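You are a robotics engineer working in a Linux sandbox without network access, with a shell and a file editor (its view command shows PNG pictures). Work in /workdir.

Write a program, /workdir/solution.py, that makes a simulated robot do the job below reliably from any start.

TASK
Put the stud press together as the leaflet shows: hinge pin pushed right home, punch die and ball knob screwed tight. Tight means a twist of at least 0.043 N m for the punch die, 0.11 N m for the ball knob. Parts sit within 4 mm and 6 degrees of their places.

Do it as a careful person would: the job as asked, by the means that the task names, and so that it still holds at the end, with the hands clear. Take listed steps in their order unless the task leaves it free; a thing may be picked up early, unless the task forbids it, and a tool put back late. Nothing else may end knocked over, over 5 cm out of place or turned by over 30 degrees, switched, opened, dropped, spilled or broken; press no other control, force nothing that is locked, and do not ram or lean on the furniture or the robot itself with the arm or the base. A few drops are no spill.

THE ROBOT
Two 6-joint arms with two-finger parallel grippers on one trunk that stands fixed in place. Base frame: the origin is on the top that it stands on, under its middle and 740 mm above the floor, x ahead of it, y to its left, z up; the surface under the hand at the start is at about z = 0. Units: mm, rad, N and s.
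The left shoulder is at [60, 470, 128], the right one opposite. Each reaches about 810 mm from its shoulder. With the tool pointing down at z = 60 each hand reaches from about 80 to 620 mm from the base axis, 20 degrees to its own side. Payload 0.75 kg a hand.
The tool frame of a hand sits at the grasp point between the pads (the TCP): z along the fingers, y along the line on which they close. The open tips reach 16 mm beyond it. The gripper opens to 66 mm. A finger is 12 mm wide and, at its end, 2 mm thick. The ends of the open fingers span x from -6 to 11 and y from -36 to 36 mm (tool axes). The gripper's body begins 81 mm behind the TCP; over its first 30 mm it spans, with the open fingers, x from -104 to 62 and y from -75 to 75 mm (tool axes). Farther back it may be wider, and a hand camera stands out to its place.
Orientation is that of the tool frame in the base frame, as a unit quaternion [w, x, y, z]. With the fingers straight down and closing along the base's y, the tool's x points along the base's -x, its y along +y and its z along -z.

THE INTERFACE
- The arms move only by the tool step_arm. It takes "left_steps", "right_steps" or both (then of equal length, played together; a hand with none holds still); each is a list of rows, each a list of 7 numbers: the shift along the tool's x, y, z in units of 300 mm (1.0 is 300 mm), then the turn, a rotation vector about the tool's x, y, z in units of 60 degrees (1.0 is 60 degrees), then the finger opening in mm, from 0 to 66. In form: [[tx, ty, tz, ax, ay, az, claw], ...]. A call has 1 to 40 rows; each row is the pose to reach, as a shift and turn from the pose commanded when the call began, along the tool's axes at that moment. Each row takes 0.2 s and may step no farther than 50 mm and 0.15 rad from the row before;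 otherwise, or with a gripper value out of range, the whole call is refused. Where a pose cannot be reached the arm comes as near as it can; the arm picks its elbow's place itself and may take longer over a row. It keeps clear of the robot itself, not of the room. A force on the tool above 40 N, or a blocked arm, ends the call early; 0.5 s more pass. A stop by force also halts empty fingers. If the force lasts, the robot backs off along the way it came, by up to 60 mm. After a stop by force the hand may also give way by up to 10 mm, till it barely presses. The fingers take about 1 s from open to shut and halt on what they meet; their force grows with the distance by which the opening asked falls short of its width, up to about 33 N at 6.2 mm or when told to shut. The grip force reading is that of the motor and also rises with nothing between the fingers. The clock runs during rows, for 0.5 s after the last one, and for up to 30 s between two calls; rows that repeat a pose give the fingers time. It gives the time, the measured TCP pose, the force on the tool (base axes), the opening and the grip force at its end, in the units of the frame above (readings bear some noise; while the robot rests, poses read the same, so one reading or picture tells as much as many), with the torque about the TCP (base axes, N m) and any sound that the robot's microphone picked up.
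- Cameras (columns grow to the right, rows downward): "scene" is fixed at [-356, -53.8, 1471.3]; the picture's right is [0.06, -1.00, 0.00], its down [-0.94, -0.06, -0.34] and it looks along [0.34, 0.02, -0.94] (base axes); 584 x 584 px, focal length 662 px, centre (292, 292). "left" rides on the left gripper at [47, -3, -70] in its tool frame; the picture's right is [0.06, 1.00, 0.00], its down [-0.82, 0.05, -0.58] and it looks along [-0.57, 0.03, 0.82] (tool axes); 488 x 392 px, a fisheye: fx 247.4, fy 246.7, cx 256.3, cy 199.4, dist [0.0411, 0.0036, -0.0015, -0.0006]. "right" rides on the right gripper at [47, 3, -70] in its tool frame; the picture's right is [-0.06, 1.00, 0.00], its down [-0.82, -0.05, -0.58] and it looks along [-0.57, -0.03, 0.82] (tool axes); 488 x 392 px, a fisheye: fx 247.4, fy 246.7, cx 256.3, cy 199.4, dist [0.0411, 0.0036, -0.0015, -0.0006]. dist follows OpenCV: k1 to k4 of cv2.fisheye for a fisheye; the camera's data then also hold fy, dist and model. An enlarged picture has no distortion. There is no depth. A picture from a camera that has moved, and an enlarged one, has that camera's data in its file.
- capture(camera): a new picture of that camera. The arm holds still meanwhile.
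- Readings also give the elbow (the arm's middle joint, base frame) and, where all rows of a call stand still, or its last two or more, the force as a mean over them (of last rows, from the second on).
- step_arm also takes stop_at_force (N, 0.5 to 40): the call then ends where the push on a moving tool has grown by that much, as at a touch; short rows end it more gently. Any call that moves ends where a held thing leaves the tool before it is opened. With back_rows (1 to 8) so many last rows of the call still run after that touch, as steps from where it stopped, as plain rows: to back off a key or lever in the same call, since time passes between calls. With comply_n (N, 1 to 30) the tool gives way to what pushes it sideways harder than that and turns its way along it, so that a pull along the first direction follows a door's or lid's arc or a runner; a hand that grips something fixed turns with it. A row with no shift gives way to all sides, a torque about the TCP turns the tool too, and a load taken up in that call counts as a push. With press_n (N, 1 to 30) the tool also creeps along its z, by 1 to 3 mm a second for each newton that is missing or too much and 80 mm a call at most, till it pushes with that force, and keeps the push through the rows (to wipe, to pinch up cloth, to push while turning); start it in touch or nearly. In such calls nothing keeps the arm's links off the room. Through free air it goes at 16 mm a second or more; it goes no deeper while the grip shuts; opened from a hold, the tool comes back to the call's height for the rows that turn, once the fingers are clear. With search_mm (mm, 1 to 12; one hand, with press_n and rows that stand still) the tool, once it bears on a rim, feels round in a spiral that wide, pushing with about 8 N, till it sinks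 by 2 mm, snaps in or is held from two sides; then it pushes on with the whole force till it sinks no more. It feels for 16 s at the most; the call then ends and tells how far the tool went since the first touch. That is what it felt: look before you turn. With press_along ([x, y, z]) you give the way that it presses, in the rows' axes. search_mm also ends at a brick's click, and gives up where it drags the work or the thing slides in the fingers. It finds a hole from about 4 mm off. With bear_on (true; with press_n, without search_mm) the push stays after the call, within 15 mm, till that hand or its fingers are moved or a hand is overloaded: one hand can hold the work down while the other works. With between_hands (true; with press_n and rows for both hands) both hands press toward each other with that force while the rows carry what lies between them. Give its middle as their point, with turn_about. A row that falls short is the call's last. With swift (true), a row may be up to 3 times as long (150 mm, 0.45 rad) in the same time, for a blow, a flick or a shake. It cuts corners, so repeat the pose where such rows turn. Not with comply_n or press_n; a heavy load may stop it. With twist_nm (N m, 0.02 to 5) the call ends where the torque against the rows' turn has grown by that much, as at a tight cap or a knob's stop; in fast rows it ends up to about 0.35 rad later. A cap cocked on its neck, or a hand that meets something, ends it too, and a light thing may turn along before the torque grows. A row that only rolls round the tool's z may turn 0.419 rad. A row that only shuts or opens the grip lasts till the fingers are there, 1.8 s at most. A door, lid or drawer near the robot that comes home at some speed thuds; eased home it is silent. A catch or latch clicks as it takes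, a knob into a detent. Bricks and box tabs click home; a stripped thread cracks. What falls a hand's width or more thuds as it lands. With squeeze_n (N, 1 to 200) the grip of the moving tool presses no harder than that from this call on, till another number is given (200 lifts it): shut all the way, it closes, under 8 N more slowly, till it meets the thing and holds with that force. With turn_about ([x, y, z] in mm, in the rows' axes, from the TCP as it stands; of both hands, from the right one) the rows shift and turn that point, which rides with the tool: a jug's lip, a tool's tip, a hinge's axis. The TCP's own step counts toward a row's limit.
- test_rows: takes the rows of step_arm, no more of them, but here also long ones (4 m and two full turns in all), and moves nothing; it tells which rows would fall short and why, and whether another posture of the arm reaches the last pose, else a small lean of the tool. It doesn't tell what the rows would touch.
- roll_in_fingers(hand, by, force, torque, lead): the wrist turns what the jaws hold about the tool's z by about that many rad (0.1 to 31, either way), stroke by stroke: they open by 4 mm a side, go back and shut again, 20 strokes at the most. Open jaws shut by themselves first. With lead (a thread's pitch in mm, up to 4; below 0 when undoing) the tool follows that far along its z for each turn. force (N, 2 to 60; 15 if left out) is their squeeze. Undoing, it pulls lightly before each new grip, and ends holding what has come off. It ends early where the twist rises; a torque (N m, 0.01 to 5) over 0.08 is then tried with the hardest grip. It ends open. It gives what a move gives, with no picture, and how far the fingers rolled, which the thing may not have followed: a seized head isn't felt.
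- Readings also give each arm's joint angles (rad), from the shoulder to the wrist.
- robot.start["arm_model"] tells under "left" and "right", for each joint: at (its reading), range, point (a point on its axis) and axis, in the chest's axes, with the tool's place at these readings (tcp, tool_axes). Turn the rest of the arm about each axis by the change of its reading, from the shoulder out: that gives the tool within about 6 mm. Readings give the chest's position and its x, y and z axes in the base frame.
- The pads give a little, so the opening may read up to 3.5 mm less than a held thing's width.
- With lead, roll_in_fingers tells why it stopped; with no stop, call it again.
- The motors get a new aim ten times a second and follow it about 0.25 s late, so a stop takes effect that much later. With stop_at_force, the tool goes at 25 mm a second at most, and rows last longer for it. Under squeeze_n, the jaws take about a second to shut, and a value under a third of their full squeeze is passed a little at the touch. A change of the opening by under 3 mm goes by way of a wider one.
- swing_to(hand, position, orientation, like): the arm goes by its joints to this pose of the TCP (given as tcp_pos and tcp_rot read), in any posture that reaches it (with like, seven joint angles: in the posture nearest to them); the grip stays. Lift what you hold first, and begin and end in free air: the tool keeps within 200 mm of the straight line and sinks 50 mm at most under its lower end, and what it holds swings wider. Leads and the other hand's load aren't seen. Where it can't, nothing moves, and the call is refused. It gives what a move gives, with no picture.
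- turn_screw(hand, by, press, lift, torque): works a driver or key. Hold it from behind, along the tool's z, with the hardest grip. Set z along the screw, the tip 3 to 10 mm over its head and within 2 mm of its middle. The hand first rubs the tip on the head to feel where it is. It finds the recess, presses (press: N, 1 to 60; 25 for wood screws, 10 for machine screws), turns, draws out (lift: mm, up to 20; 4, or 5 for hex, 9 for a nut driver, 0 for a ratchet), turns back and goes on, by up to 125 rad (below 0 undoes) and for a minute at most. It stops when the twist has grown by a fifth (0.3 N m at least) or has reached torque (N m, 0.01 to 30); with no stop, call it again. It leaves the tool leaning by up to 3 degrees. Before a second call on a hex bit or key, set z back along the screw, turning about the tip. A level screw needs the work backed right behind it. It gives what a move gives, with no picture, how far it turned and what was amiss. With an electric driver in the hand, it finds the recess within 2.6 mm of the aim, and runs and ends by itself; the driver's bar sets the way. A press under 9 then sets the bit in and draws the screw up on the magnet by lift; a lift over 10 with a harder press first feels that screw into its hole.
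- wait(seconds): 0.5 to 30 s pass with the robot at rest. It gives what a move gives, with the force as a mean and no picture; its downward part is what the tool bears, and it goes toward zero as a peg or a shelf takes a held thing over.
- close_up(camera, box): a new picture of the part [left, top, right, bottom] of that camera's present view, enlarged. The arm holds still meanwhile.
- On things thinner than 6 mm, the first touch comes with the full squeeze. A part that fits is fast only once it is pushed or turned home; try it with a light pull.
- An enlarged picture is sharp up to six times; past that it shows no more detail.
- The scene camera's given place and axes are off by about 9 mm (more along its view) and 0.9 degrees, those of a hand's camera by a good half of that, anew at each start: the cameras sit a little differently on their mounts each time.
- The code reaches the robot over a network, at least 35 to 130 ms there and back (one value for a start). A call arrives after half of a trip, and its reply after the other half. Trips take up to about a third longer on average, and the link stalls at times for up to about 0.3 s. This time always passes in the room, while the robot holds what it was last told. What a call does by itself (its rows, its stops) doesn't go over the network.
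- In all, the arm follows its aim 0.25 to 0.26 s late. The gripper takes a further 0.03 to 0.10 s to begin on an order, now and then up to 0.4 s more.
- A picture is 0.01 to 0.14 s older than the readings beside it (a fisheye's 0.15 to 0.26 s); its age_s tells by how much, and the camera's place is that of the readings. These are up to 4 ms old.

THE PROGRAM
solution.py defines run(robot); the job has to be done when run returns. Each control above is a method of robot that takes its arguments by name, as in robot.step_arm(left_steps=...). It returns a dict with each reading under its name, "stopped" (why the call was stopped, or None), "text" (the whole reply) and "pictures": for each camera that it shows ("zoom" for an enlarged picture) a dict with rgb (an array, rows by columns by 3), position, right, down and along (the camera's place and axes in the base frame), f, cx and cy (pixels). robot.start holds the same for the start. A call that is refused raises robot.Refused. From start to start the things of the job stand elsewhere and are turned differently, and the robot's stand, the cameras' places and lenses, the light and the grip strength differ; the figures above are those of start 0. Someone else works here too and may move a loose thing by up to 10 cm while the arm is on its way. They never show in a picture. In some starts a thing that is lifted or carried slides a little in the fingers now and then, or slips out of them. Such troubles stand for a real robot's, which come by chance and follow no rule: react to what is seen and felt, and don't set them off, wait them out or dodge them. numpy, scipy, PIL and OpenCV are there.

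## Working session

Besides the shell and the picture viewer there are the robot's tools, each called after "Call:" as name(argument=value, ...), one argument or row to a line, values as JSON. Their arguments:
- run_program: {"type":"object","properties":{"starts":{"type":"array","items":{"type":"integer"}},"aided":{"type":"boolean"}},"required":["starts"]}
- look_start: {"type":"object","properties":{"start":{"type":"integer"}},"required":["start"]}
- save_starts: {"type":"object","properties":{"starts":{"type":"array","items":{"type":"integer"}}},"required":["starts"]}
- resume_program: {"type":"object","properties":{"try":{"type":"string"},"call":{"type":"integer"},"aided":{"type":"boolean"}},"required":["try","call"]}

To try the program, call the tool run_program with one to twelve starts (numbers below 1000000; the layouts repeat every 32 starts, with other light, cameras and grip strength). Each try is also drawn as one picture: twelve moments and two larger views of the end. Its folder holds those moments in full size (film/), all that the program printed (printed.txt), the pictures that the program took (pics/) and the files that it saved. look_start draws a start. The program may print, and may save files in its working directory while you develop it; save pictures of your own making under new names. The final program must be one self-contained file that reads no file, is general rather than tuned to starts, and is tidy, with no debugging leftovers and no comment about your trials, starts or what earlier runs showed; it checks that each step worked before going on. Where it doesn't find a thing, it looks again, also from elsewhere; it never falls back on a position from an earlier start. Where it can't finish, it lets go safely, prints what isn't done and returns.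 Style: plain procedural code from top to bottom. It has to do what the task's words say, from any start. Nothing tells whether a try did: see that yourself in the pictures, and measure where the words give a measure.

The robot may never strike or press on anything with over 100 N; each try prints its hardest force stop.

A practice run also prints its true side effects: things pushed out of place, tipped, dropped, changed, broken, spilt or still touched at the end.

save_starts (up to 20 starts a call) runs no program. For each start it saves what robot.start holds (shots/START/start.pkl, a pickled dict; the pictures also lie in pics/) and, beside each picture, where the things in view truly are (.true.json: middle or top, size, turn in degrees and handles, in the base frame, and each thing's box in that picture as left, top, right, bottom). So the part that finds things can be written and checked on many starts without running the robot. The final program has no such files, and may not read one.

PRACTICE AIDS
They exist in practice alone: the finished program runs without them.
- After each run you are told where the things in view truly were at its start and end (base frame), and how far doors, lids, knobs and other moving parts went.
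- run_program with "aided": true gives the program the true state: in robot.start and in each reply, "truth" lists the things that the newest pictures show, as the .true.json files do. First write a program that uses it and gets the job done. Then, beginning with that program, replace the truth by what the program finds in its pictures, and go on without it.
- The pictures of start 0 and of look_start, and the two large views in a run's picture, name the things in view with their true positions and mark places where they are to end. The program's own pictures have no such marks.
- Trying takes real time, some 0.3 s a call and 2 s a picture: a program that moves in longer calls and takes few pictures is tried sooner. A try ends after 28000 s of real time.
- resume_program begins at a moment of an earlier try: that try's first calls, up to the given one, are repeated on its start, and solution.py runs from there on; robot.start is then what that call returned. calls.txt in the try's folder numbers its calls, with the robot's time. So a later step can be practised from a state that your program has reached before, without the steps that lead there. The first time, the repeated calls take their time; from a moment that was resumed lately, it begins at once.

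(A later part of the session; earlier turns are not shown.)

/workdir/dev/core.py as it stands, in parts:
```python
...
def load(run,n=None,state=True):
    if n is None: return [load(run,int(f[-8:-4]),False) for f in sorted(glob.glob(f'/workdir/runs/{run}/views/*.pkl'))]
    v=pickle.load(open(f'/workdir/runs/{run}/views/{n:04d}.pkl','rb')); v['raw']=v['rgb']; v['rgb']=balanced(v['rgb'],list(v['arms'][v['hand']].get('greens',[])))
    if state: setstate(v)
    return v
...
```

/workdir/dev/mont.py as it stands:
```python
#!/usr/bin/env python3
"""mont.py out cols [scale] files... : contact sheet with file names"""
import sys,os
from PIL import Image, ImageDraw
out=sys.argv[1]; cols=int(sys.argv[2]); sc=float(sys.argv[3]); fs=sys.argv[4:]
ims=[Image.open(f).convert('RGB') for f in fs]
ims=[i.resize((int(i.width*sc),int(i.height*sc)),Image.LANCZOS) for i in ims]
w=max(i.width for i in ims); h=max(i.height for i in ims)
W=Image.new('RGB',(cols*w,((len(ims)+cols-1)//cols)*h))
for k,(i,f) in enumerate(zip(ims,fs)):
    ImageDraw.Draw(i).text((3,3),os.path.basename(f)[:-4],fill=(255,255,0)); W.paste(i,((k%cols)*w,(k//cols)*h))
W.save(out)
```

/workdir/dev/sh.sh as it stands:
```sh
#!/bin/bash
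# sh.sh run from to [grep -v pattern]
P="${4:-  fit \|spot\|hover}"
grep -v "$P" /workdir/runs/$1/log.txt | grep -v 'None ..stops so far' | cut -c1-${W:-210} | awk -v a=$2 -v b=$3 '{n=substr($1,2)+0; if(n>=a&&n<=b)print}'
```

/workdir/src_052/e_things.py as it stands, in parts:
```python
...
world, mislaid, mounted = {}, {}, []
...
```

```bash
cd /workdir && cat src/h_search.py
```

```text
# ---------------------------------------------------------------- finding things

CELL = 2.4
PLAN_X, PLAN_Y = np.arange(-140, 520, CELL), np.arange(-520, 520, CELL)
SWEEP_ABOVE, SWEEP_WIDTH = 19.0, 0.48

# The share of its outline that two close views must show for a thing to count as seen.
SURE = {"cup": 0.55, "spring": 0.42, "ram": 0.55, "punch": 0.42, "lever": 0.62, "pin": 0.52, "knob": 0.6,
        "die tray": 0.55, "lever tray": 0.55}


def sight_worth(sight):
    """How much a view is worth for a spot on the table, by its steepness and nearness."""
    return ramp(unit(sight)[..., 2], 0.5, 0.8) * ramp(norm(sight), 560, 300)


def sweep(hand, views, centre):
    """Looks down on the part of the table round the centre that the views show least."""
    spots = np.stack(np.meshgrid(PLAN_X[15:-8:6], PLAN_Y[8:-8:6], 12), -1).reshape(-1, 3)
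    solids = ROOM[2:] + [solid for name, T in world.items() for solid in placed(MODELS[name]["solids"], T)]
    spots = spots[distance_to(solids, spots, 10) > 1]
    need = 0.06 + 0.94 * ramp(norm(spots[:, :2] - centre[:2]), 290, 120)
    for view in views:
        camera = camera_pose(view)
        shown = in_picture(view, project(view, apply(inv(camera), spots)), 15)
        shown &= ray_depth(screens(view), camera[:3, 3], spots) > 1
        need *= 1 - 0.75 * shown * sight_worth(camera[:3, 3] - spots)
    targets = spots[link.dice.choice(len(spots), 400, p=need ** 2 / np.sum(need ** 2))]
    poses, cost = viewpoints(hand, targets, (260, 320), (58, 88), 400, SWEEP_ABOVE)
    poses, cost = poses[np.argsort(cost)[:60]], np.sort(cost)[:60]
    axes, gain = poses @ CAMERA @ turn(EX, SWEEP_ABOVE * DEG), []
    for axis in axes:
        X = apply(inv(axis), spots)
        shown = (np.abs(X[:, :2]).max(1) < SWEEP_WIDTH * X[:, 2]) & (ray_depth(solids, axis[:3, 3], spots) > 1)
        gain.append(np.sum(need ** 2 * shown * sight_worth(axis[:3, 3] - spots)))
    best = go_to_best(hand, poses, cost - 25 * np.array(gain) / max(gain, default=1), opening=66, rest=2)
    views.append(zoom(hand, apply(axes[best], 300 * EZ), 300 * SWEEP_WIDTH))


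def unexplained(view, name):
    """A coarse picture of how far the view is free, and a mask without the edges of known things."""
    rows, columns = view["rgb"].shape[:2]
    uv = np.stack(np.meshgrid(np.arange(0, columns, 4), np.arange(0, rows, 4)), -1)
    camera, solids = camera_pose(view), screens(view, [name])
    eye = camera[:3, 3]
    depth = ray_depth(solids, eye, apply(camera, pixel_rays(view, uv).reshape(-1, 3))).reshape(uv.shape[:2])
    heed = np.ones((rows, columns), np.float32)
    for known, T in world.items():
        if known != name:
            points, along, _ = contour(MODELS[known], apply(inv(T), eye))
            shown = ray_depth(solids, eye, apply(T, points)) > 0.98
            strokes = points[shown, None] + np.array([[-2.5], [2.5]]) * along[shown, None]
            strokes = project(view, apply(inv(camera) @ T, strokes))
            cv2.polylines(heed, np.int32(strokes[np.abs(strokes).max((1, 2)) < 999].round()), False, 0, 4)
    return np.minimum(depth, 3000).astype(np.float32), heed


def plan(views, masks, height, colours):
    """What the views agree on at this height: twelve layers of level edges, and one for each colour."""
    points = np.stack(np.meshgrid(PLAN_X, PLAN_Y, height), -1).reshape(len(PLAN_Y), -1, 3)
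    total = np.zeros((12 + len(colours), *points.shape[:2]), np.float32)
    weights = np.full(points.shape[:2], 0.3, np.float32)
    for view, (depth, heed) in zip(views, masks):
        camera = camera_pose(view)
        uv, sight = project(view, apply(inv(camera), points)), camera[:3, 3] - points
        weight = sight_worth(sight) * in_picture(view, uv) * (sample(depth, uv / 4) > norm(sight) - 8)
        rows, columns = np.nonzero(weight)
        if len(rows):
            rows, columns = slice(rows.min(), rows.max() + 1), slice(columns.min(), columns.max() + 1)
            uv, weight = uv[rows, columns], weight[rows, columns]
            uv = cv2.warpAffine(uv, 2 * np.eye(2, 3), (2 * uv.shape[1], 2 * len(uv)), borderMode=cv2.BORDER_REPLICATE)
            rgb = sample(cv2.blur(view["rgb"], (3, 3)), uv)
            total[:12, rows, columns] += edge_layers(rgb, 2, sample(heed, uv))[:, ::2, ::2] * weight
            for layer, (colour, _) in zip(total[12:], colours):
                layer[rows, columns] += colour(rgb[::2, ::2]) * weight
            weights[rows, columns] += weight
    return np.pad(total / weights, ((0, 0), (100, 100), (100, 100)))


def ground_heights(skip):
    """The height of the known things over each cell of the plan."""
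    cells = np.stack(np.meshgrid(PLAN_X, PLAN_Y, 0), -1).reshape(-1, 3)
    depth = ray_depth(obstacles(skip, False), 1e6 * EZ, cells)
    return np.float32(1e6 * (1 - depth)).reshape(len(PLAN_Y), -1)


def plan_search(name, views, rests, count):
    """The likeliest poses of a thing, with their scores. Each of its `rests` is a pose and the height of its ground."""
    model, masks, plans = MODELS[name], [unexplained(view, name) for view in views], {}
    colours = model.get("colours", [])
    ground, reach = ground_heights([name]), 2 * round(0.6 * model["radius"] / CELL) + 1
    lowest, highest = cv2.erode(ground, np.ones((3, 3))), cv2.dilate(ground, np.ones((reach, reach)))

    def lookup(point, layer):
        height = 4 + 6 * round((point[2] - 4) / 6)
        if height not in plans:
            plans[height] = plan(views, masks, height, colours)
        row, column = 100 + round(point[1] / CELL), 100 + round(point[0] / CELL)
        return plans[height][layer, row:row + len(PLAN_Y), column:column + len(PLAN_X)]

    best, which = np.zeros(ground.shape), np.zeros(ground.shape, int)
    poses = [(moved(T, z=height), height) for T, height in rests]
    for index, (T, height) in enumerate(poses):
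        points, along, out = contour(model, apply(inv(T), 1e5 * EZ))
        zone = np.searchsorted([top for _, top in colours], points[:, 2])
        points, along, out = apply(T, points), along @ T[:3, :3].T, out @ T[:3, :3].T
        keep = np.flatnonzero((np.abs(along[:, 2]) < 0.9) & (points[:, 2] < 110 + height))
        keep = keep[np.argsort(azimuth(points[keep] - points[keep].mean(0)))][::len(keep) // 60 + 1]
        sectors = [np.mean([lookup(points[i], layer_of(out[i])) for i in part], 0) for part in np.array_split(keep, 6)]
        score = np.mean(np.sqrt(np.maximum(sectors, 0)), 0) ** 2
        for k in set(zone[keep]) if colours else ():
            score *= 0.1 + 0.9 * np.mean([lookup(points[i] - 3 * out[i], 12 + k) for i in keep[zone[keep] == k][::3]], 0)
        score *= (lowest < height + 3) & (highest > height - 3)
        which[score > best] = index
        best = np.maximum(best, score)
    peaks = np.argwhere(best >= cv2.dilate(best, np.ones((7, 7))))
    peaks = peaks[np.argsort(-best[tuple(peaks.T)])[:count]]
    return [(best[j, i], moved(poses[which[j, i]][0], PLAN_X[i], PLAN_Y[j])) for j, i in peaks]


def outline_match(view, camera, solids, model, T, shifts, mm):
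    """For T moved by each shift: the sum of the edges within so many mm of its outline, and their count."""
    eye, back = camera[:3, 3], inv(camera)
    scale = min(1.0, round(2 / (mm * pixels_per_mm(view, camera, apply(T, model["middle"]))), 1) or 0.1)
    if scale not in view.setdefault("layers", {}):
        small = cv2.resize(view["rgb"], None, fx=scale, fy=scale, interpolation=cv2.INTER_AREA)
        view["layers"][scale] = edge_layers(small, 2)
    layers = view["layers"][scale]
    points, along, _ = contour(model, apply(inv(T), eye))
    every = len(points) // 120 + 1
    points, along = apply(T, points[::every]), along[::every] @ T[:3, :3].T
    uv = project(view, apply(back, points))
    keep = in_picture(view, uv) & (ray_depth(solids, eye, points) > 0.98)
    layer = (layer_of(project(view, apply(back, points + along)) - uv)[keep] + 6) % 12
    uv = project(view, apply(back, (points[keep] + shifts[:, None]).reshape(-1, 3))).reshape(len(shifts), -1, 2)
    at = np.clip((uv + 0.5) * scale, 0, np.array(layers.shape[:0:-1]) - 1).astype(int)
    return np.sum(layers[layer, at[..., 1], at[..., 0]], 1), keep.sum()


def home_in(name, views, guesses, shifts, doubt, cameras=None, slack=1.0):
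    """Fits a thing in the views, from the best of all guesses and shifts. Returns its pose and the share found."""
    model, cameras = MODELS[name], cameras or [camera_pose(view) for view in views]
    solids, scores = [screens(view, [name]) for view in views], []
    for T in guesses:
        sums, counts = zip(*(outline_match(*seen, model, T, shifts, 1.6) for seen in zip(views, cameras, solids)))
        scores.append(np.sum(sums, 0) / (sum(counts) + 20) * (1 - 0.01 * norm(shifts)))
    order = np.argsort(-np.max(scores, 1))
    starts = [(k, scores[k].argmax()) for k in order[:3]]
    for _ in range(3 * (name in PARTS)):
        apart = norm(shifts[:, None] - shifts[[i for _, i in starts]]).min(1) > 2.4
        starts += [(order[0], np.argmax(np.where(apart, scores[order[0]], -1)))] * int(apart.any())
    fits = [fit_edges(views, cameras, solids, model, moved(guesses[k], *shifts[i]), doubt, (2.5, 1.8, 1.2, 0.8, 0.6),
                      slack, guesses[0]) for k, i in starts]
    T, _, share = max(fits, key=lambda fit: fit[2])
    return T, share


def resting(name, tilt, height, step=360):
    """Poses of a thing tilted about its y with its middle over the origin, turned in steps of so many degrees."""
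    T = turn(EY, tilt * DEG) @ shift(*-MODELS[name]["middle"])
    return list(shift(0, 0, height) @ turn(EZ, np.arange(0, 360, step) * DEG) @ T)


# How each thing rests where it was laid out, on ground of which heights.
RESTS = {"die tray": (list(turn(EZ, np.arange(0, 360, 4) * DEG)), [0]),
         "lever tray": (list(turn(EZ, np.arange(0, 360, 4) * DEG)), [0]),
         "cup": ([shift(0, 0, -15)], [46]), "spring": ([np.eye(4)], [46]), "ram": ([np.eye(4)], [0, 6]),
         "punch": (resting("punch", 180, 15.5), [0, 6]), "lever": (resting("lever", 0, 5, 3), [18]),
         "pin": (resting("pin", 87, 7, 12), [0, 6, 10]), "knob": ([shift(0, 0, 15)], [0, 6])}

# How a part may come to lie when it has fallen, and on what.
FALLEN = {"cup": resting("cup", 90, 11, 15) + resting("cup", 180, 14.4), "spring": resting("spring", 90, 11.1, 15)[:12],
          "ram": resting("ram", 86.4, 11, 6) + resting("ram", 180, 47.9), "punch": resting("punch", 90, 7.6, 15),
          "lever": resting("lever", 180, 5, 3), "pin": [], "knob": []}
GROUNDS = [0, 6, 11, 16, 46]


def uneven(name, T):
    """Tells whether a thing at T may be tilted by what it lies on."""
    return abs(T[2, 2]) < 0.7 if name != "lever" else abs(T[2, 3] - 23) > 3 or T[2, 2] < 0.999


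def rest_doubt(name, T):
    """How far a thing that was seen roughly may be from where it seemed to be."""
    return np.diag([4, 4, 3, 0.15, 0.15, 0.12] if uneven(name, T) else [4, 4, 1.2, 0.004, 0.004, 0.12]) ** 2


def near_poses(name, T):
    """T and the same turned a little about the thing's middle."""
    middle, large = pose(p=apply(T, MODELS[name]["middle"])), MODELS[name]["radius"] > 80
    yaws = np.array([0, -1, 1]) * (2 if large else 6) if large or uneven(name, T) else (0,)
    tilts = np.array([0, -1, 1]) * (5 if large else 12) if uneven(name, T) else (0,)
    level = T[:3, 1] if large else unit(np.cross(EZ, T[:3, 2]))
    return [middle @ turn(EZ, yaw * DEG) @ turn(level, tilt * DEG) @ inv(middle) @ T for yaw in yaws for tilt in tilts]


def showing(views, name, T, count, least=0.0):
    """The views that show the most of a thing at T, and more than the `least` share of it."""
    rim, worth = apply(T, MODELS[name]["edges"][::len(MODELS[name]["edges"]) // 40 + 1, :3]), []
    for view in views:
        camera = camera_pose(view)
        shown = in_picture(view, project(view, apply(inv(camera), rim)))
        shown &= ray_depth(screens(view, [name]), camera[:3, 3], rim) > 0.98
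        worth.append((shown.mean() > least) * shown.mean() * np.sqrt(pixels_per_mm(view, camera, rim.mean(0))))
    return [views[i] for i in np.argsort(worth)[::-1][:count] if worth[i] > 0.3 * max(worth)]


def spot(name, views, anyhow):
    """Where the views show a thing, at its usual rest or `anyhow`: the candidates with their scores, the best first."""
    usual, heights = RESTS[name]
    rests, found = [(T, height) for T in usual for height in heights], []
    if anyhow and name in FALLEN:
        rests += [(T, height) for T in FALLEN[name] + usual * (name != "cup") for height in GROUNDS]
    for score, T in plan_search(name, views, rests, 1 if "tray" in name else 5):
        best = showing(views, name, T, 4)
        if score > 0.04 and best:
            T, share = home_in(name, best, near_poses(name, T), grid(4, 1.3), rest_doubt(name, T))
            found.append((score * share ** 2, score, share, T))
    return sorted(found, key=lambda item: -item[0])


def go_and_see(hand, points, distances, elevations, skip=(), earlier=(), apart=45, side=None):
    """Takes the camera to where it sees the points best: so many degrees away from the earlier views, or from a side."""
    middle, arm = np.mean(points, 0), arms[hand]
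    if not arm.held and clearance(hand, arm.q, surroundings(hand), 66)[0] > 5:
        arm.opening = 66
    poses, cost = viewpoints(hand, middle, distances, elevations, 500 if side is None else 1500, 14)
    eyes, solids = (poses @ CAMERA)[:, :3, 3], surroundings(hand, ["table", *skip])
    for view in earlier:
        along = np.abs(unit(eyes - middle) @ unit(camera_pose(view)[:3, 3] - middle))
        cost += 30 * ramp(np.arccos(along), apart * DEG, 0)
    if side is not None:
        cost += 25 * np.arccos(unit(eyes - middle) @ unit(side))
    order = np.argsort(cost)[:80]
    hidden = np.array([np.mean(ray_depth(solids, eyes[i], points) < 0.99) for i in order])
    go_to_best(hand, poses[order], cost[order] + 40 * hidden, rest=2)


def two_views(hand, name, T, margin, elevations):
    """Enlarged pictures, from two sides, of a thing at T."""
    model, views = MODELS[name], []
    rim = apply(T, model["edges"][::len(model["edges"]) // 40 + 1, :3])
    middle, radius = apply(T, model["middle"]), model["radius"] + margin
    bare = distance_to(obstacles([name], False), rim, 10) > 2
    rim = rim[bare] if bare.any() else rim
    near = max(165, 1.9 * radius)
    for _ in range(2):
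        go_and_see(hand, rim, (near, near + 45), elevations, [name], views)
        views.append(zoom(hand, middle, radius))
    return views


def set_straight(name, T):
    """The pose T, or the upright one where a round part nearly stands on end."""
    if name not in ("cup", "spring", "ram", "punch") or abs(T[2, 2]) < 0.9:
        return T
    middle = MODELS[name]["middle"]
    return aimed(np.sign(T[2, 2]) * EZ, T[:3, 0], apply(T, middle)) @ shift(*-middle)


def look_closely(name, T):
    """Looks at a loose thing from two sides and notes its pose. Tells whether it was there, near T."""
    T = set_straight(name, T)
    own = name in PARTS and norm((T[:3, 3] - SHOULDER[PARTS[name].hand])[:2]) < 590
    hand = PARTS[name].hand if own else nearer_hand(T[:3, 3])
    park(other(hand))
    views = two_views(hand, name, T, 18, (35, 88))
    shifts = grid(8, 1.6, levels=(-4, -2, 0, 2, 4)) if name in PARTS else grid(20, 1.6)
    T, share = home_in(name, views, near_poses(name, T), shifts, rest_doubt(name, T))
    if share > SURE[name]:
        world[name] = with_hole(views, T) if name == "knob" else T
    return share > SURE[name]


def still_there(name, views):
    """Tells whether the views leave no doubt that a known thing is where it was."""
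    T = world[name]
    best = showing(views, name, T, 3, 0.7)
    return not best or home_in(name, best, [T], grid(4, 1.3), rest_doubt(name, T))[1] > 0.4


def seek(hand, names, centre, anyhow=False):
    """Looks over the table round the centre until it has found the things.

    With `anyhow`, they may have fallen, and what else is loose there may have moved too.
    """
    views, tried, names = [], [], list(names)
    for count in range(18):
        hand = other(hand) if count in (7, 11, 15) else hand
        park(other(hand))
        sweep(hand, views, centre)
        if anyhow and count in (2, 6):
            gone = [name for name in RESTS if name in world and name not in mounted + names and not still_there(name, views)]
            names = [name for name in gone if "tray" in name] + names
            for name in gone:
                forget(name)
        for name in [name for name in names if name not in world and count >= 2]:
            for _, score, share, T in spot(name, views, anyhow or count >= 7)[:2]:
                middle = apply(T, MODELS[name]["middle"])
                if share > 0.6 and score > 0.15 and ("tray" in name or not (anyhow or count >= 7)):
                    world[name] = T
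                    centre = middle if "tray" in name and not anyhow else centre
                elif name in PARTS and share > (0.3 if count >= 6 else 0.42 if count >= 4 else 0.55 if anyhow else 1):
                    if sum(n == name and norm(middle - p) < 12 for n, p in tried) < 1 + count // 9:
                        tried.append((name, middle))
                        with suppress(Setback):
                            look_closely(name, T)
                if name in world:
                    break
            if name not in world and "tray" in name:
                break
        if all(name in world for name in names):
            return park_both()
    raise Setback("not found: " + ", ".join(name for name in names if name not in world))


def find_hole(view, centre, pads=np.zeros(3)):
    """The direction in which the knob's hole opens, or None where the view does not show it.

    Dark patches near the line `pads`, on which the fingers hold it, are their shadows.
    """
    camera, height = camera_pose(view), np.linspace(-1, 1, 4000)
    ways = heading(2.39996 * np.arange(4000)) * np.sqrt(1 - height ** 2)[:, None] + np.outer(height, EZ)
    eye, points = camera[:3, 3], centre + 15 * ways
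    uv = project(view, apply(inv(camera), points))
    shown = (np.sum(unit(eye - points) * ways, 1) > 0.3) & in_picture(view, uv) & (np.abs(ways @ pads) < 0.75)
    shown &= ray_depth(screens(view, ["knob"]), eye, points) > 1
    if shown.sum() < 100:
        return None
    ways, colours = ways[shown], sample(view["rgb"], uv[shown])
    level, apart = colours[:, 0], np.arccos(np.clip(ways @ ways.T, -1, 1)) / DEG
    inside, ring = apart < 13, (apart > 20) & (apart < 27)
    around = np.sort(np.where(ring & (red(colours) > 0.5), level, 1e-3), 1)[:, -36]
    contrast = (1 - inside @ level / inside.sum(1) / around) * (inside.sum(1) > 30)
    if contrast.max() < 0.4:
        return None
    best = contrast.argmax()
    return unit((apart[best] < 24) * ramp(level / around[best], 0.9, 0.7) @ ways)


def with_hole(views, T):
    """The knob's pose T, turned as the views show its hole. A hole that they do not show is underneath."""
    holes = [find_hole(view, T[:3, 3]) for view in views]
    holes = [hole for hole in holes if hole is not None] or [-T[:3, 2] if T[2, 2] > 0.3 else -EZ]
    return aimed(-np.sum(holes, 0), (0.3, 0.5, 0.7), T[:3, 3])
```

```bash
cd /workdir && ls runs/052_start108 | head -30 && W=200 dev/sh.sh 052_start108 0 420 "step_arm|swing|capture" | head -90; cat /tmp/v.py; cat dev/core.py
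```

```text
calls.txt
cp_cup.pkl
cp_frame.pkl
cp_lever.pkl
cp_pin.pkl
cp_punch.pkl
cp_ram.pkl
cp_spring.pkl
film
film.png
fits
lens.pkl
log.txt
moves.pkl
pics
printed.txt
settle.txt
solution.py
views
[3 6s] search_frame [True, 0.88, [218.0, 45.1], -3.83]
[33 95s] >> seek left ['die tray', 'cup', 'spring', 'ram', 'punch', 'pin'] [150, 230, 0]
[39 104s]  spot ('die tray', [(0.58, 0.83, [174.0, 234.0, 28.0])])
[39 104s]       fit cup [37, 35] 0.91 moved [-2.0, -2.0, -0.6, 0.0, 0.0, -0.4]
[39 104s]  spot ('cup', [(0.38, 0.91, [160.0, 270.0, 45.0])])
[39 104s]       fit spring [39] 0.21 moved [-3.1, -3.3, 0.2, 0.0, -0.0, 0.0]
[39 104s]       fit spring [39] 0.17 moved [2.5, -1.7, 0.2, 0.0, 0.0, -0.1]
[39 104s]  spot ('spring', [(0.3, 0.87, [157.0, 200.0, 62.0]), (0.12, 0.21, [-23.0, 48.0, 61.0])])
[39 104s]       fit ram [39, 35] 0.73 moved [-1.3, 0.5, -0.7, 0.0, 0.2, 0.5]
[39 104s]       fit ram [35] 0.1 moved [-1.6, 3.8, 0.1, -0.0, -0.0, 0.0]
[39 104s]       fit ram [35, 39] 0.17 moved [-1.4, 0.6, 0.0, 0.0, 0.0, -0.1]
[39 104s]       fit ram [39] 0.13 moved [-2.0, -3.8, 0.3, 0.0, -0.1, -0.5]
[39 104s]  spot ('ram', [(0.42, 0.73, [3.0, 272.0, 47.0]), (0.12, 0.17, [111.0, 249.0, 54.0])])
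[39 104s]       fit punch [39, 35] 0.81 moved [-1.8, -0.9, -0.0, 0.0, 0.0, -0.7]
[39 104s]  spot ('punch', [(0.24, 0.81, [7.0, 185.0, 15.0])])
[39 104s]       fit pin [35, 39] 0.31 moved [-0.8, -3.3, -3.3, -1.7, 7.4, -4.3]
[39 104s]       fit pin [37] 0.43 moved [-0.2, -3.8, 0.6, -0.2, -0.4, 1.6]
[39 104s]  spot ('pin', [(0.08, 0.44, [165.0, 160.0, 17.0]), (0.07, 0.43, [363.0, 196.0, 13.0])])
[41 122s]       fit pin [35, 39] 0.31 moved [-0.8, -3.3, -3.3, -1.7, 7.4, -4.3]
[41 122s]  spot ('pin', [(0.08, 0.44, [165.0, 160.0, 17.0]), (0.08, 0.4, [274.0, 275.0, 12.0])])
[43 132s]       fit pin [35, 39] 0.31 moved [-0.8, -3.3, -3.3, -1.7, 7.4, -4.3]
[43 132s]       fit pin [37] 0.43 moved [-0.2, -3.8, 0.6, -0.2, -0.4, 1.6]
[43 132s]  spot ('pin', [(0.07, 0.43, [363.0, 196.0, 13.0]), (0.08, 0.4, [274.0, 275.0, 12.0])])
[47 147s]       fit pin [45, 47] 0.32 moved [6.7, -2.4, 3.4, -12.3, 5.7, 3.6]
[47 147s]  look_closely ['pin', False, None]
[49 153s]       fit pin [49] 0.46 moved [-1.4, 2.1, -2.4, 13.7, -1.6, 0.6]
[49 153s]       fit pin [49] 0.43 moved [3.7, 0.4, 1.3, 0.9, -7.2, -6.0]
[49 153s]  spot ('pin', [(0.16, 0.46, [-51.0, 400.0, 17.0]), (0.1, 0.43, [-77.0, 409.0, 12.0])])
[53 166s]       fit pin [51, 53] 0.21 moved [-3.9, -3.0, -9.8, 22.6, -5.0, 1.2]
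[53 166s]  look_closely ['pin', False, None]
[57 172s]       fit pin [55, 57] 0.28 moved [1.1, -0.6, 2.9, -4.5, 10.6, 5.0]
[57 172s]  look_closely ['pin', False, None]
[59 179s]       fit pin [49] 0.46 moved [-1.4, 2.1, -2.4, 13.7, -1.6, 0.6]
[59 179s]       fit pin [49] 0.43 moved [3.7, 0.4, 1.3, 0.9, -7.2, -6.0]
[59 179s]  spot ('pin', [(0.16, 0.46, [-51.0, 400.0, 17.0]), (0.1, 0.43, [-77.0, 409.0, 12.0])])
[62 192s]       fit pin [49] 0.46 moved [-1.4, 2.1, -2.4, 13.7, -1.6, 0.6]
[62 192s]       fit pin [49] 0.43 moved [3.7, 0.4, 1.3, 0.9, -7.2, -6.0]
[62 192s]       fit pin [62] 0.37 moved [-0.7, -0.2, 0.0, 2.5, 0.3, -0.7]
[62 192s]       fit pin [62] 0.25 moved [-2.0, 5.4, -0.0, 4.7, -10.0, 5.9]
[62 192s]       fit pin [62] 0.41 moved [-4.6, -0.9, 0.6, 8.1, 1.7, 0.9]
[62 192s]  spot ('pin', [(0.16, 0.46, [-51.0, 400.0, 17.0]), (0.1, 0.43, [-77.0, 409.0, 12.0])])
[64 203s]       fit pin [49] 0.46 moved [-1.4, 2.1, -2.4, 13.7, -1.6, 0.6]
[64 203s]       fit pin [49] 0.43 moved [3.7, 0.4, 1.3, 0.9, -7.2, -6.0]
[64 203s]       fit pin [62] 0.37 moved [-0.7, -0.2, 0.0, 2.5, 0.3, -0.7]
[64 203s]       fit pin [62] 0.25 moved [-2.0, 5.4, -0.0, 4.7, -10.0, 5.9]
[64 203s]       fit pin [62] 0.41 moved [-4.6, -0.9, 0.6, 8.1, 1.7, 0.9]
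[64 203s]  spot ('pin', [(0.16, 0.46, [-51.0, 400.0, 17.0]), (0.1, 0.43, [-77.0, 409.0, 12.0])])
[66 215s]       fit pin [49] 0.46 moved [-1.4, 2.1, -2.4, 13.7, -1.6, 0.6]
[66 215s]       fit pin [49] 0.43 moved [3.7, 0.4, 1.3, 0.9, -7.2, -6.0]
[66 215s]       fit pin [62] 0.37 moved [-0.7, -0.2, 0.0, 2.5, 0.3, -0.7]
[66 215s]       fit pin [62, 66] 0.31 moved [0.6, -4.7, 1.7, -2.9, 0.6, 2.8]
[66 215s]       fit pin [62] 0.25 moved [-2.0, 5.4, -0.0, 4.7, -10.0, 5.9]
[66 215s]  spot ('pin', [(0.16, 0.46, [-51.0, 400.0, 17.0]), (0.1, 0.43, [-77.0, 409.0, 12.0])])
[68 230s]     > step_arm {} None ["left hand out of reach, approached as far as the arm can: row 15 (row 15: the arm would meet the robot's body; short by 13.0 mm and 0.052 rad)"]
[71 233s]       fit pin [69, 71] 0.27 moved [2.0, -0.6, -2.8, 5.7, -2.5, 3.6]
[71 233s]  look_closely ['pin', False, None]
[75 239s]       fit pin [73, 75] 0.28 moved [-2.5, -5.3, 1.4, 0.4, 16.0, 7.4]
[75 239s]  look_closely ['pin', False, None]
[78 248s]       fit pin [49] 0.46 moved [-1.4, 2.1, -2.4, 13.7, -1.6, 0.6]
[78 248s]       fit pin [78] 0.38 moved [3.0, 0.2, -2.3, -14.3, -0.9, 2.5]
[78 248s]       fit pin [78] 0.38 moved [6.5, 1.7, -1.5, -16.6, -1.8, -0.2]
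[78 248s]       fit pin [49] 0.43 moved [3.7, 0.4, 1.3, 0.9, -7.2, -6.0]
[78 248s]       fit pin [62] 0.37 moved [-0.7, -0.2, 0.0, 2.5, 0.3, -0.7]
[78 248s]  spot ('pin', [(0.16, 0.46, [-51.0, 400.0, 17.0]), (0.1, 0.43, [-77.0, 409.0, 12.0])])
[81 261s]       fit pin [49] 0.46 moved [-1.4, 2.1, -2.4, 13.7, -1.6, 0.6]
[81 261s]       fit pin [78] 0.38 moved [3.0, 0.2, -2.3, -14.3, -0.9, 2.5]
[81 261s]       fit pin [78] 0.38 moved [6.5, 1.7, -1.5, -16.6, -1.8, -0.2]
[81 261s]       fit pin [49] 0.43 moved [3.7, 0.4, 1.3, 0.9, -7.2, -6.0]
[81 261s]       fit pin [62] 0.37 moved [-0.7, -0.2, 0.0, 2.5, 0.3, -0.7]
[81 261s]  spot ('pin', [(0.16, 0.46, [-51.0, 400.0, 17.0]), (0.1, 0.43, [-77.0, 409.0, 12.0])])
[83 275s]       fit pin [83, 49] 0.34 moved [-0.4, 0.1, 0.1, 9.2, -1.0, 2.1]
[83 275s]       fit pin [78] 0.38 moved [3.0, 0.2, -2.3, -14.3, -0.9, 2.5]
[83 275s]       fit pin [78] 0.38 moved [6.5, 1.7, -1.5, -16.6, -1.8, -0.2]
[83 275s]       fit pin [62] 0.37 moved [-0.7, -0.2, 0.0, 2.5, 0.3, -0.7]
[83 275s]       fit pin [49, 83] 0.36 moved [2.6, 0.2, -1.8, 5.2, -7.7, -5.6]
[83 275s]  spot ('pin', [(0.19, 0.34, [-53.0, 401.0, 12.0]), (0.12, 0.38, [-109.0, -396.0, 12.0])])
[88 297s]       fit pin [86, 88] 0.23 moved [1.3, 6.1, -8.5, -19.0, -4.9, -2.9]
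[88 297s]  look_closely ['pin', False, None]
[91 308s]       fit pin [83, 49] 0.34 moved [-0.4, 0.1, 0.1, 9.2, -1.0, 2.1]
[91 308s]       fit pin [78] 0.38 moved [3.0, 0.2, -2.3, -14.3, -0.9, 2.5]
[91 308s]       fit pin [78] 0.38 moved [6.5, 1.7, -1.5, -16.6, -1.8, -0.2]
[91 308s]       fit pin [62] 0.37 moved [-0.7, -0.2, 0.0, 2.5, 0.3, -0.7]
[91 308s]       fit pin [49, 83] 0.36 moved [2.6, 0.2, -1.8, 5.2, -7.7, -5.6]
[91 308s]  spot ('pin', [(0.19, 0.34, [-53.0, 401.0, 12.0]), (0.12, 0.38, [-109.0, -396.0, 12.0])])
[95 332s]     > step_arm {} None ["right hand out of reach, approached as far as the arm can: row 16 (row 16: the arm would meet the robot's body; short by 21.0 mm and 0.052 rad)"]
[96 332s]       fit pin [94, 96] 0.15 moved [1.0, -0.4, -0.3, 3.2, -3.6, -8.1]
[96 332s]  look_closely ['pin', False, None]
[99 338s]       fit pin [83, 49] 0.34 moved [-0.4, 0.1, 0.1, 9.2, -1.0, 2.1]
[99 338s]       fit pin [78] 0.38 moved [3.0, 0.2, -2.3, -14.3, -0.9, 2.5]
[99 338s]       fit pin [78] 0.38 moved [6.5, 1.7, -1.5, -16.6, -1.8, -0.2]
exec(open('/workdir/dev/core.py').read())
run=sys.argv[1]; fs=[]
for n in sys.argv[2:]:
    v=load(run,int(n),False); cv2.imwrite(f'/tmp/v{n}.jpg',pic(v)); fs.append(f'/tmp/v{n}.jpg')
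os.system('python3 /workdir/dev/mont.py /tmp/m.png 4 0.8 '+' '.join(fs))
import glob,pickle,sys,time,os,json
for _f in sorted(glob.glob('/workdir/src/[a-z]_*.py')): exec(compile(open(_f).read(),_f,'exec'))
exec(open('/workdir/dev/tools.py').read())
def load(run,n=None,state=True):
    if n is None: return [load(run,int(f[-8:-4]),False) for f in sorted(glob.glob(f'/workdir/runs/{run}/views/*.pkl'))]
    v=pickle.load(open(f'/workdir/runs/{run}/views/{n:04d}.pkl','rb')); v['raw']=v['rgb']; v['rgb']=balanced(v['rgb'],list(v['arms'][v['hand']].get('greens',[])))
    if state: setstate(v)
    return v
def setstate(v):
    for h in HANDS: vars(arms[h]).update(v['arms'][h])
    world.clear(); world.update(v['world'])
def setcp(run,tag):
    d=pickle.load(open(f'/workdir/runs/{run}/cp_{tag}.pkl','rb'))
    for h in HANDS: vars(arms[h]).update(d['arms'][h])
    world.clear(); world.update(d['world']); vars(survey).update(d['survey']); mounted[:]=d.get('mounted',[])
    if 'job' in globals(): vars(job).update(d['job'])
    if int(run[:3])<=15:
        for g in survey.sightings: g['pose']=g['pose']@shift(0,0,-1.8)
        adjust()
    return d
def tframe(v): t=v['truth']['frame']; return standing(*t['centre'][:2],0,(t['yaw']-90)*DEG)@inv(FRAME_MIDDLE)
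def label(im,t): cv2.putText(im,str(t),(4,16),0,0.55,(0,255,255),2); return im
def logged(run):
    V={v['n']:v for v in load(run)}; out={}
    for l in open(f'/workdir/runs/{run}/log.txt'):
        w=l.split()
        if len(w)>3 and w[3]=='sweep': out.setdefault(w[2],[]).append(V[int(w[0][1:])])
        if len(w)>3 and w[2]=='close': out.setdefault(w[3],[]).append(V[int(w[0][1:])])
    return out
def pic(v,sc=1,t=''): return label(cv2.resize(np.clip(v['rgb'],0,255).astype(np.uint8)[...,::-1].copy(),None,fx=sc,fy=sc,interpolation=cv2.INTER_AREA),t)
```

```bash
cd /workdir && python3 /tmp/v.py 052_start108 35 37 39 41 45 47 49 62; python3 - <<'E'
exec(open('/workdir/dev/core.py').read())
v=load('052_start108',39)
for k,t in v['truth'].items(): print(k,t)
print(world['die tray'])
E
sed -n 1,110p src/e_things.py
```

```text
frame {'name': 'stud press frame', 'centre': [230.0, 49.0, 105.0], 'size': [104.0, 180.0, 211.0], 'yaw': 88.0, 'tilt': 0, 'foot_top_z': [0.0, 211.0]}
cup {'name': 'cup die', 'centre': [159.0, 269.0, 46.0], 'size': [22.0, 22.0, 29.0], 'yaw': -92.0, 'tilt': 0, 'foot_top_z': [31.0, 60.0]}
spring {'name': 'return spring', 'centre': [156.0, 199.0, 61.0], 'size': [23.0, 22.0, 30.0], 'yaw': -92.0, 'tilt': 0, 'foot_top_z': [46.0, 76.0]}
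ram {'name': 'ram', 'centre': [2.0, 270.0, 48.0], 'size': [27.0, 27.0, 96.0], 'yaw': -70.0, 'tilt': 0, 'foot_top_z': [0.0, 96.0]}
lever {'name': 'press lever', 'centre': [191.0, -204.0, 23.0], 'size': [10.0, 59.0, 215.0], 'yaw': -67.0, 'tilt': 90, 'foot_top_z': [18.0, 28.0]}
pin {'name': 'hinge pin', 'centre': [202.0, 157.0, 16.0], 'size': [16.0, 16.0, 56.0], 'yaw': -75.0, 'tilt': 77, 'foot_top_z': [2.0, 30.0]}
punch {'name': 'punch die', 'centre': [7.0, 183.0, 15.0], 'size': [15.0, 15.0, 30.0], 'yaw': 9.0, 'tilt': 0, 'foot_top_z': [0.0, 30.0]}
knob {'name': 'ball knob', 'centre': [-15.0, -192.0, 16.0], 'size': [33.0, 33.0, 31.0], 'yaw': 115.0, 'tilt': 0, 'foot_top_z': [0.0, 31.0]}
leaflet {'name': 'stud press leaflet', 'centre': [460.0, 14.0, 133.0], 'size': [420.0, 193.0, 265.0], 'yaw': -89.0, 'tilt': 0, 'foot_top_z': [0.0, 265.0]}
die tray {'name': 'die tray', 'centre': [172.0, 233.0, 29.0], 'size': [160.0, 225.0, 58.0], 'yaw': -92.0, 'tilt': 0, 'foot_top_z': [0.0, 58.0]}
lever tray {'name': 'lever tray', 'centre': [179.0, -198.0, 9.0], 'size': [190.0, 280.0, 18.0], 'yaw': -85.0, 'tilt': 0, 'foot_top_z': [0.0, 18.0]}


# ---------------------------------------------------------------- the things and the room

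# The frame's axes: x to its front, y to its left, z up the ram's axis from the table.
SIDEWAYS = aimed(-EY, EX)
ANVIL_TOP, HEAD_BOTTOM, HEAD_TOP = 35.1, 99.9, 149.7
HINGE = np.array([-53.6, 0.0, 198.3])
FRAME_MIDDLE = shift(-35, 0, 0)
CHEEK = [(-38, 148), arc(HINGE[0], HINGE[2], 12.9, 3, 177, 15), (-69.4, 148)]
FRAME = [prism([arc(37, 34, 18, 0, 90, 15), arc(-107, 34, 18, 90, 180, 15), arc(-107, -34, 18, 180, 270, 15),
                arc(37, -34, 18, 270, 360, 15)], 1.8, 15.4, bevel=2),
         prism([(-119.2, 12), (-48.9, 12), (-72, 35.8), (-74, 43.8), arc(-58, 92.1, 16, 180, 100, 20), (-16.3, 114),
                (-16.3, 149.4), arc(-81, 119.4, 30, 90, 175, 17)], -15.1, 15.1, SIDEWAYS, 1),
         rod(18.8, HEAD_BOTTOM, HEAD_TOP, bevel=0.6),
         prism(CHEEK, 5.4, 15.3, SIDEWAYS, 0.5), prism(CHEEK, -15.3, -5.4, SIDEWAYS, 0.5)]
FRAME_OUTLINE = shape(FRAME, 4, tint=blue)
FRAME_HOLES = [(5.4, shift(0, 0, ANVIL_TOP)), (8.4, shift(0, 0, HEAD_TOP)), (8.4, aimed(-EZ, EX, HEAD_BOTTOM * EZ))]
FRAME_HOLES += [(4.1, aimed(side * EY, EX, HINGE + side * 15.3 * EY)) for side in (-1, 1)]

# A round part's z is its axis, with the end that is low or goes in first at 0; the knob's 0 is its middle.
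# Its `colours` each reach up to a height on that axis.
# The lever's origin is its eye; its x points to the bend and its y to the side to which it bends.
STUD = aimed(heading(30 * DEG), EZ, (186.3, 62.7, 0))
LEVER = [arc(0, 0, 10.1, 90, 270, 15), (80.8, -10), (189.8, 56.6), (182.8, 68.8), (75.1, 10)]


def tray(x, y):
    """The floor and the rim of a tray with these half sizes."""
    rims = [((-x, -y), (4.5 - x, y)), ((x - 4.5, -y), (x, y)), ((-x, -y), (x, 4.5 - y)), ((-x, y - 4.5), (x, y))]
    return [block((-x, -y, 0), (x, y, 6))] + [block((*a, 0), (*b, 11)) for a, b in rims]


MODELS = {
    "frame": shape(FRAME + [rod(17.8, 15, ANVIL_TOP)], 2.5, FRAME_HOLES, inner=True),
    "cup": shape([rod(5, 0, 18, bevel=1.2), rod(11, 15, 28.8, bevel=0.8)], 1.5, inner=True, colours=[(brass, 99)]),
    "spring": shape([rod(11.1, 0, 30, bevel=1.2)], 1.5, [(8.8, shift(0, 0, 28.8)), (8.8, aimed(-EZ, EX, 1.2 * EZ))],
                    colours=[(grey, 99)]),
    "ram": shape([rod(8, 0, 88.5, bevel=0.8), rod(13.6, 87.7, 95.8, bevel=0.6)], 2, inner=True, colours=[(grey, 99)]),
    "punch": shape([rod(2.95, 1.2, 10, bevel=0.3), rod(2.1, 0.5, 2), rod(7.55, 9, 28.2, bevel=0.2), rod(5.8, 20, 30.2)], 1.2,
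                   inner=True, colours=[(brass, 99)]),
    "pin": shape([rod(3.9, 0, 41, bevel=2), rod(7.85, 38.6, 56.2, bevel=0.6)], 1.5, inner=True,
                 colours=[(shiny, 38), (dark, 99)]),
    "knob": shape([rod(16.6, -16.6, 16.6, bevel=16.59), rod(13, -10, 10), rod(8, -14, 14)], 1.5,
                  [(4.4, aimed(-EZ, EX, -14.4 * EZ))], ball=(16.6, 14.4), colours=[(red, 99)]),
    "lever": shape([prism(LEVER, -5, 5), rod(3.85, -1, 12, STUD, 1, 30)], 1.5,
                   [(4.2, shift(0, 0, 5)), (4.2, aimed(-EZ, EX, -5 * EZ))], inner=True, colours=[(grey, 99)]),
    "die tray": shape(tray(112.5, 80) + [block((-40, -60, 6), (80, 60, 46)), block((-95, -20, 6), (-65, 20, 14)),
                                        rod(7.5, 46, 58, shift(-15, -35, 0), 0.8)], 5,
                      [(8.4, shift(55, 35, 46)), (4.4, shift(55, -35, 46)), (7.9, shift(-80, 0, 14))], inner=True),
    "lever tray": shape(tray(140, 95) + [block((x - 5, -62, 6), (x + 5, 62, 18)) for x in (-50, 80)]
                        + [rod(3, 6, 18, shift(-92, 55, 0))], 6, inner=True),
    "leaflet": shape([prism([(0, 0), (193, 0), (147, 267), (140, 267)], -210, 210, SIDEWAYS)], 5,
                     tint=white),
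}

TABLE = [block((-900, -1200, -300), (1200, 1200, 0))]
ROOM = [block((-900, 600, 0), (1200, 1200, 1500)), block((660, -1200, 0), (1200, 1200, 1500)),
        rod(48, 0, 130), rod(38, 0, 1500), block((-120, -34, 0), (0, 34, 1500))]
ROOM += [rod(radius, 0, height, standing(*SHOULDER[hand][:2])) for hand in HANDS
         for radius, height in ((112, 25), (70, 170))]

# Until they are found, these things count as filling all the room that they may take.
UNSEEN = {"frame": [block((40, -150, 0), (350, 170, 215))], "die tray": [block((-100, 0, 0), (350, 420, 105))],
          "lever tray": [block((-100, -400, 0), (350, 0, 45))],
          "leaflet": [prism([(285, 0), (600, 0), (600, 270), (430, 270)], -360, 360, SIDEWAYS)]}

# Where each part belongs, in the frame's axes and in the leaflet's order. The lever rests on the ram.
LEVER_PLACE = shift(*HINGE) @ SIDEWAYS @ turn(EZ, -1.1 * DEG)
PLACES = {"cup": shift(0, 0, ANVIL_TOP - 15), "spring": shift(0, 0, HEAD_TOP), "ram": shift(0, 0, 92),
          "punch": aimed(-EZ, EX, 100.5 * EZ), "lever": LEVER_PLACE, "pin": aimed(EY, EX, HINGE - 23.3 * EY),
          "knob": LEVER_PLACE @ STUD @ shift(0, 0, 15)}

# The lever has play in its hinge, and may stand aside by so much.
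SWAYS = turn(EY, np.array([0, -1.5, 1.5, -3, 3]) * DEG)

# The poses of the things that are known, the last poses of those that have gone, and the parts on the frame.
world, mislaid, mounted = {}, {}, []


def note_frame(T):
    """Notes the frame's pose, and with it those of the parts on it."""
    world.update({name: T @ PLACES[name] for name in mounted}, frame=T)


def place_of(name):
    """Where a part belongs. The knob's place swings with the lever."""
    if name == "knob" and "lever" in mounted:
        return world["lever"] @ inv(LEVER_PLACE) @ PLACES[name]
    return world["frame"] @ PLACES[name]


def forget(name):
    """Notes that a thing is no longer where it was."""
    if name in world:
        mislaid[name] = world.pop(name)
    if name in mounted:
        mounted.remove(name)


def obstacles(skip=(), unseen=True):
    """The solids of the room and of the things on the table."""
    solids = ROOM + TABLE * ("table" not in skip)
    solids += [solid for name in UNSEEN if unseen and name not in world for solid in UNSEEN[name]]
    return solids + [solid for name, T in world.items() if name not in skip for solid in placed(MODELS[name]["solids"], T)]


# How far the middle of the fingers lies beside the TCP.
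PAD_X = 2.5
Traceback (most recent call last):
  File "<stdin>", line 4, in <module>
KeyError: 'die tray'
```

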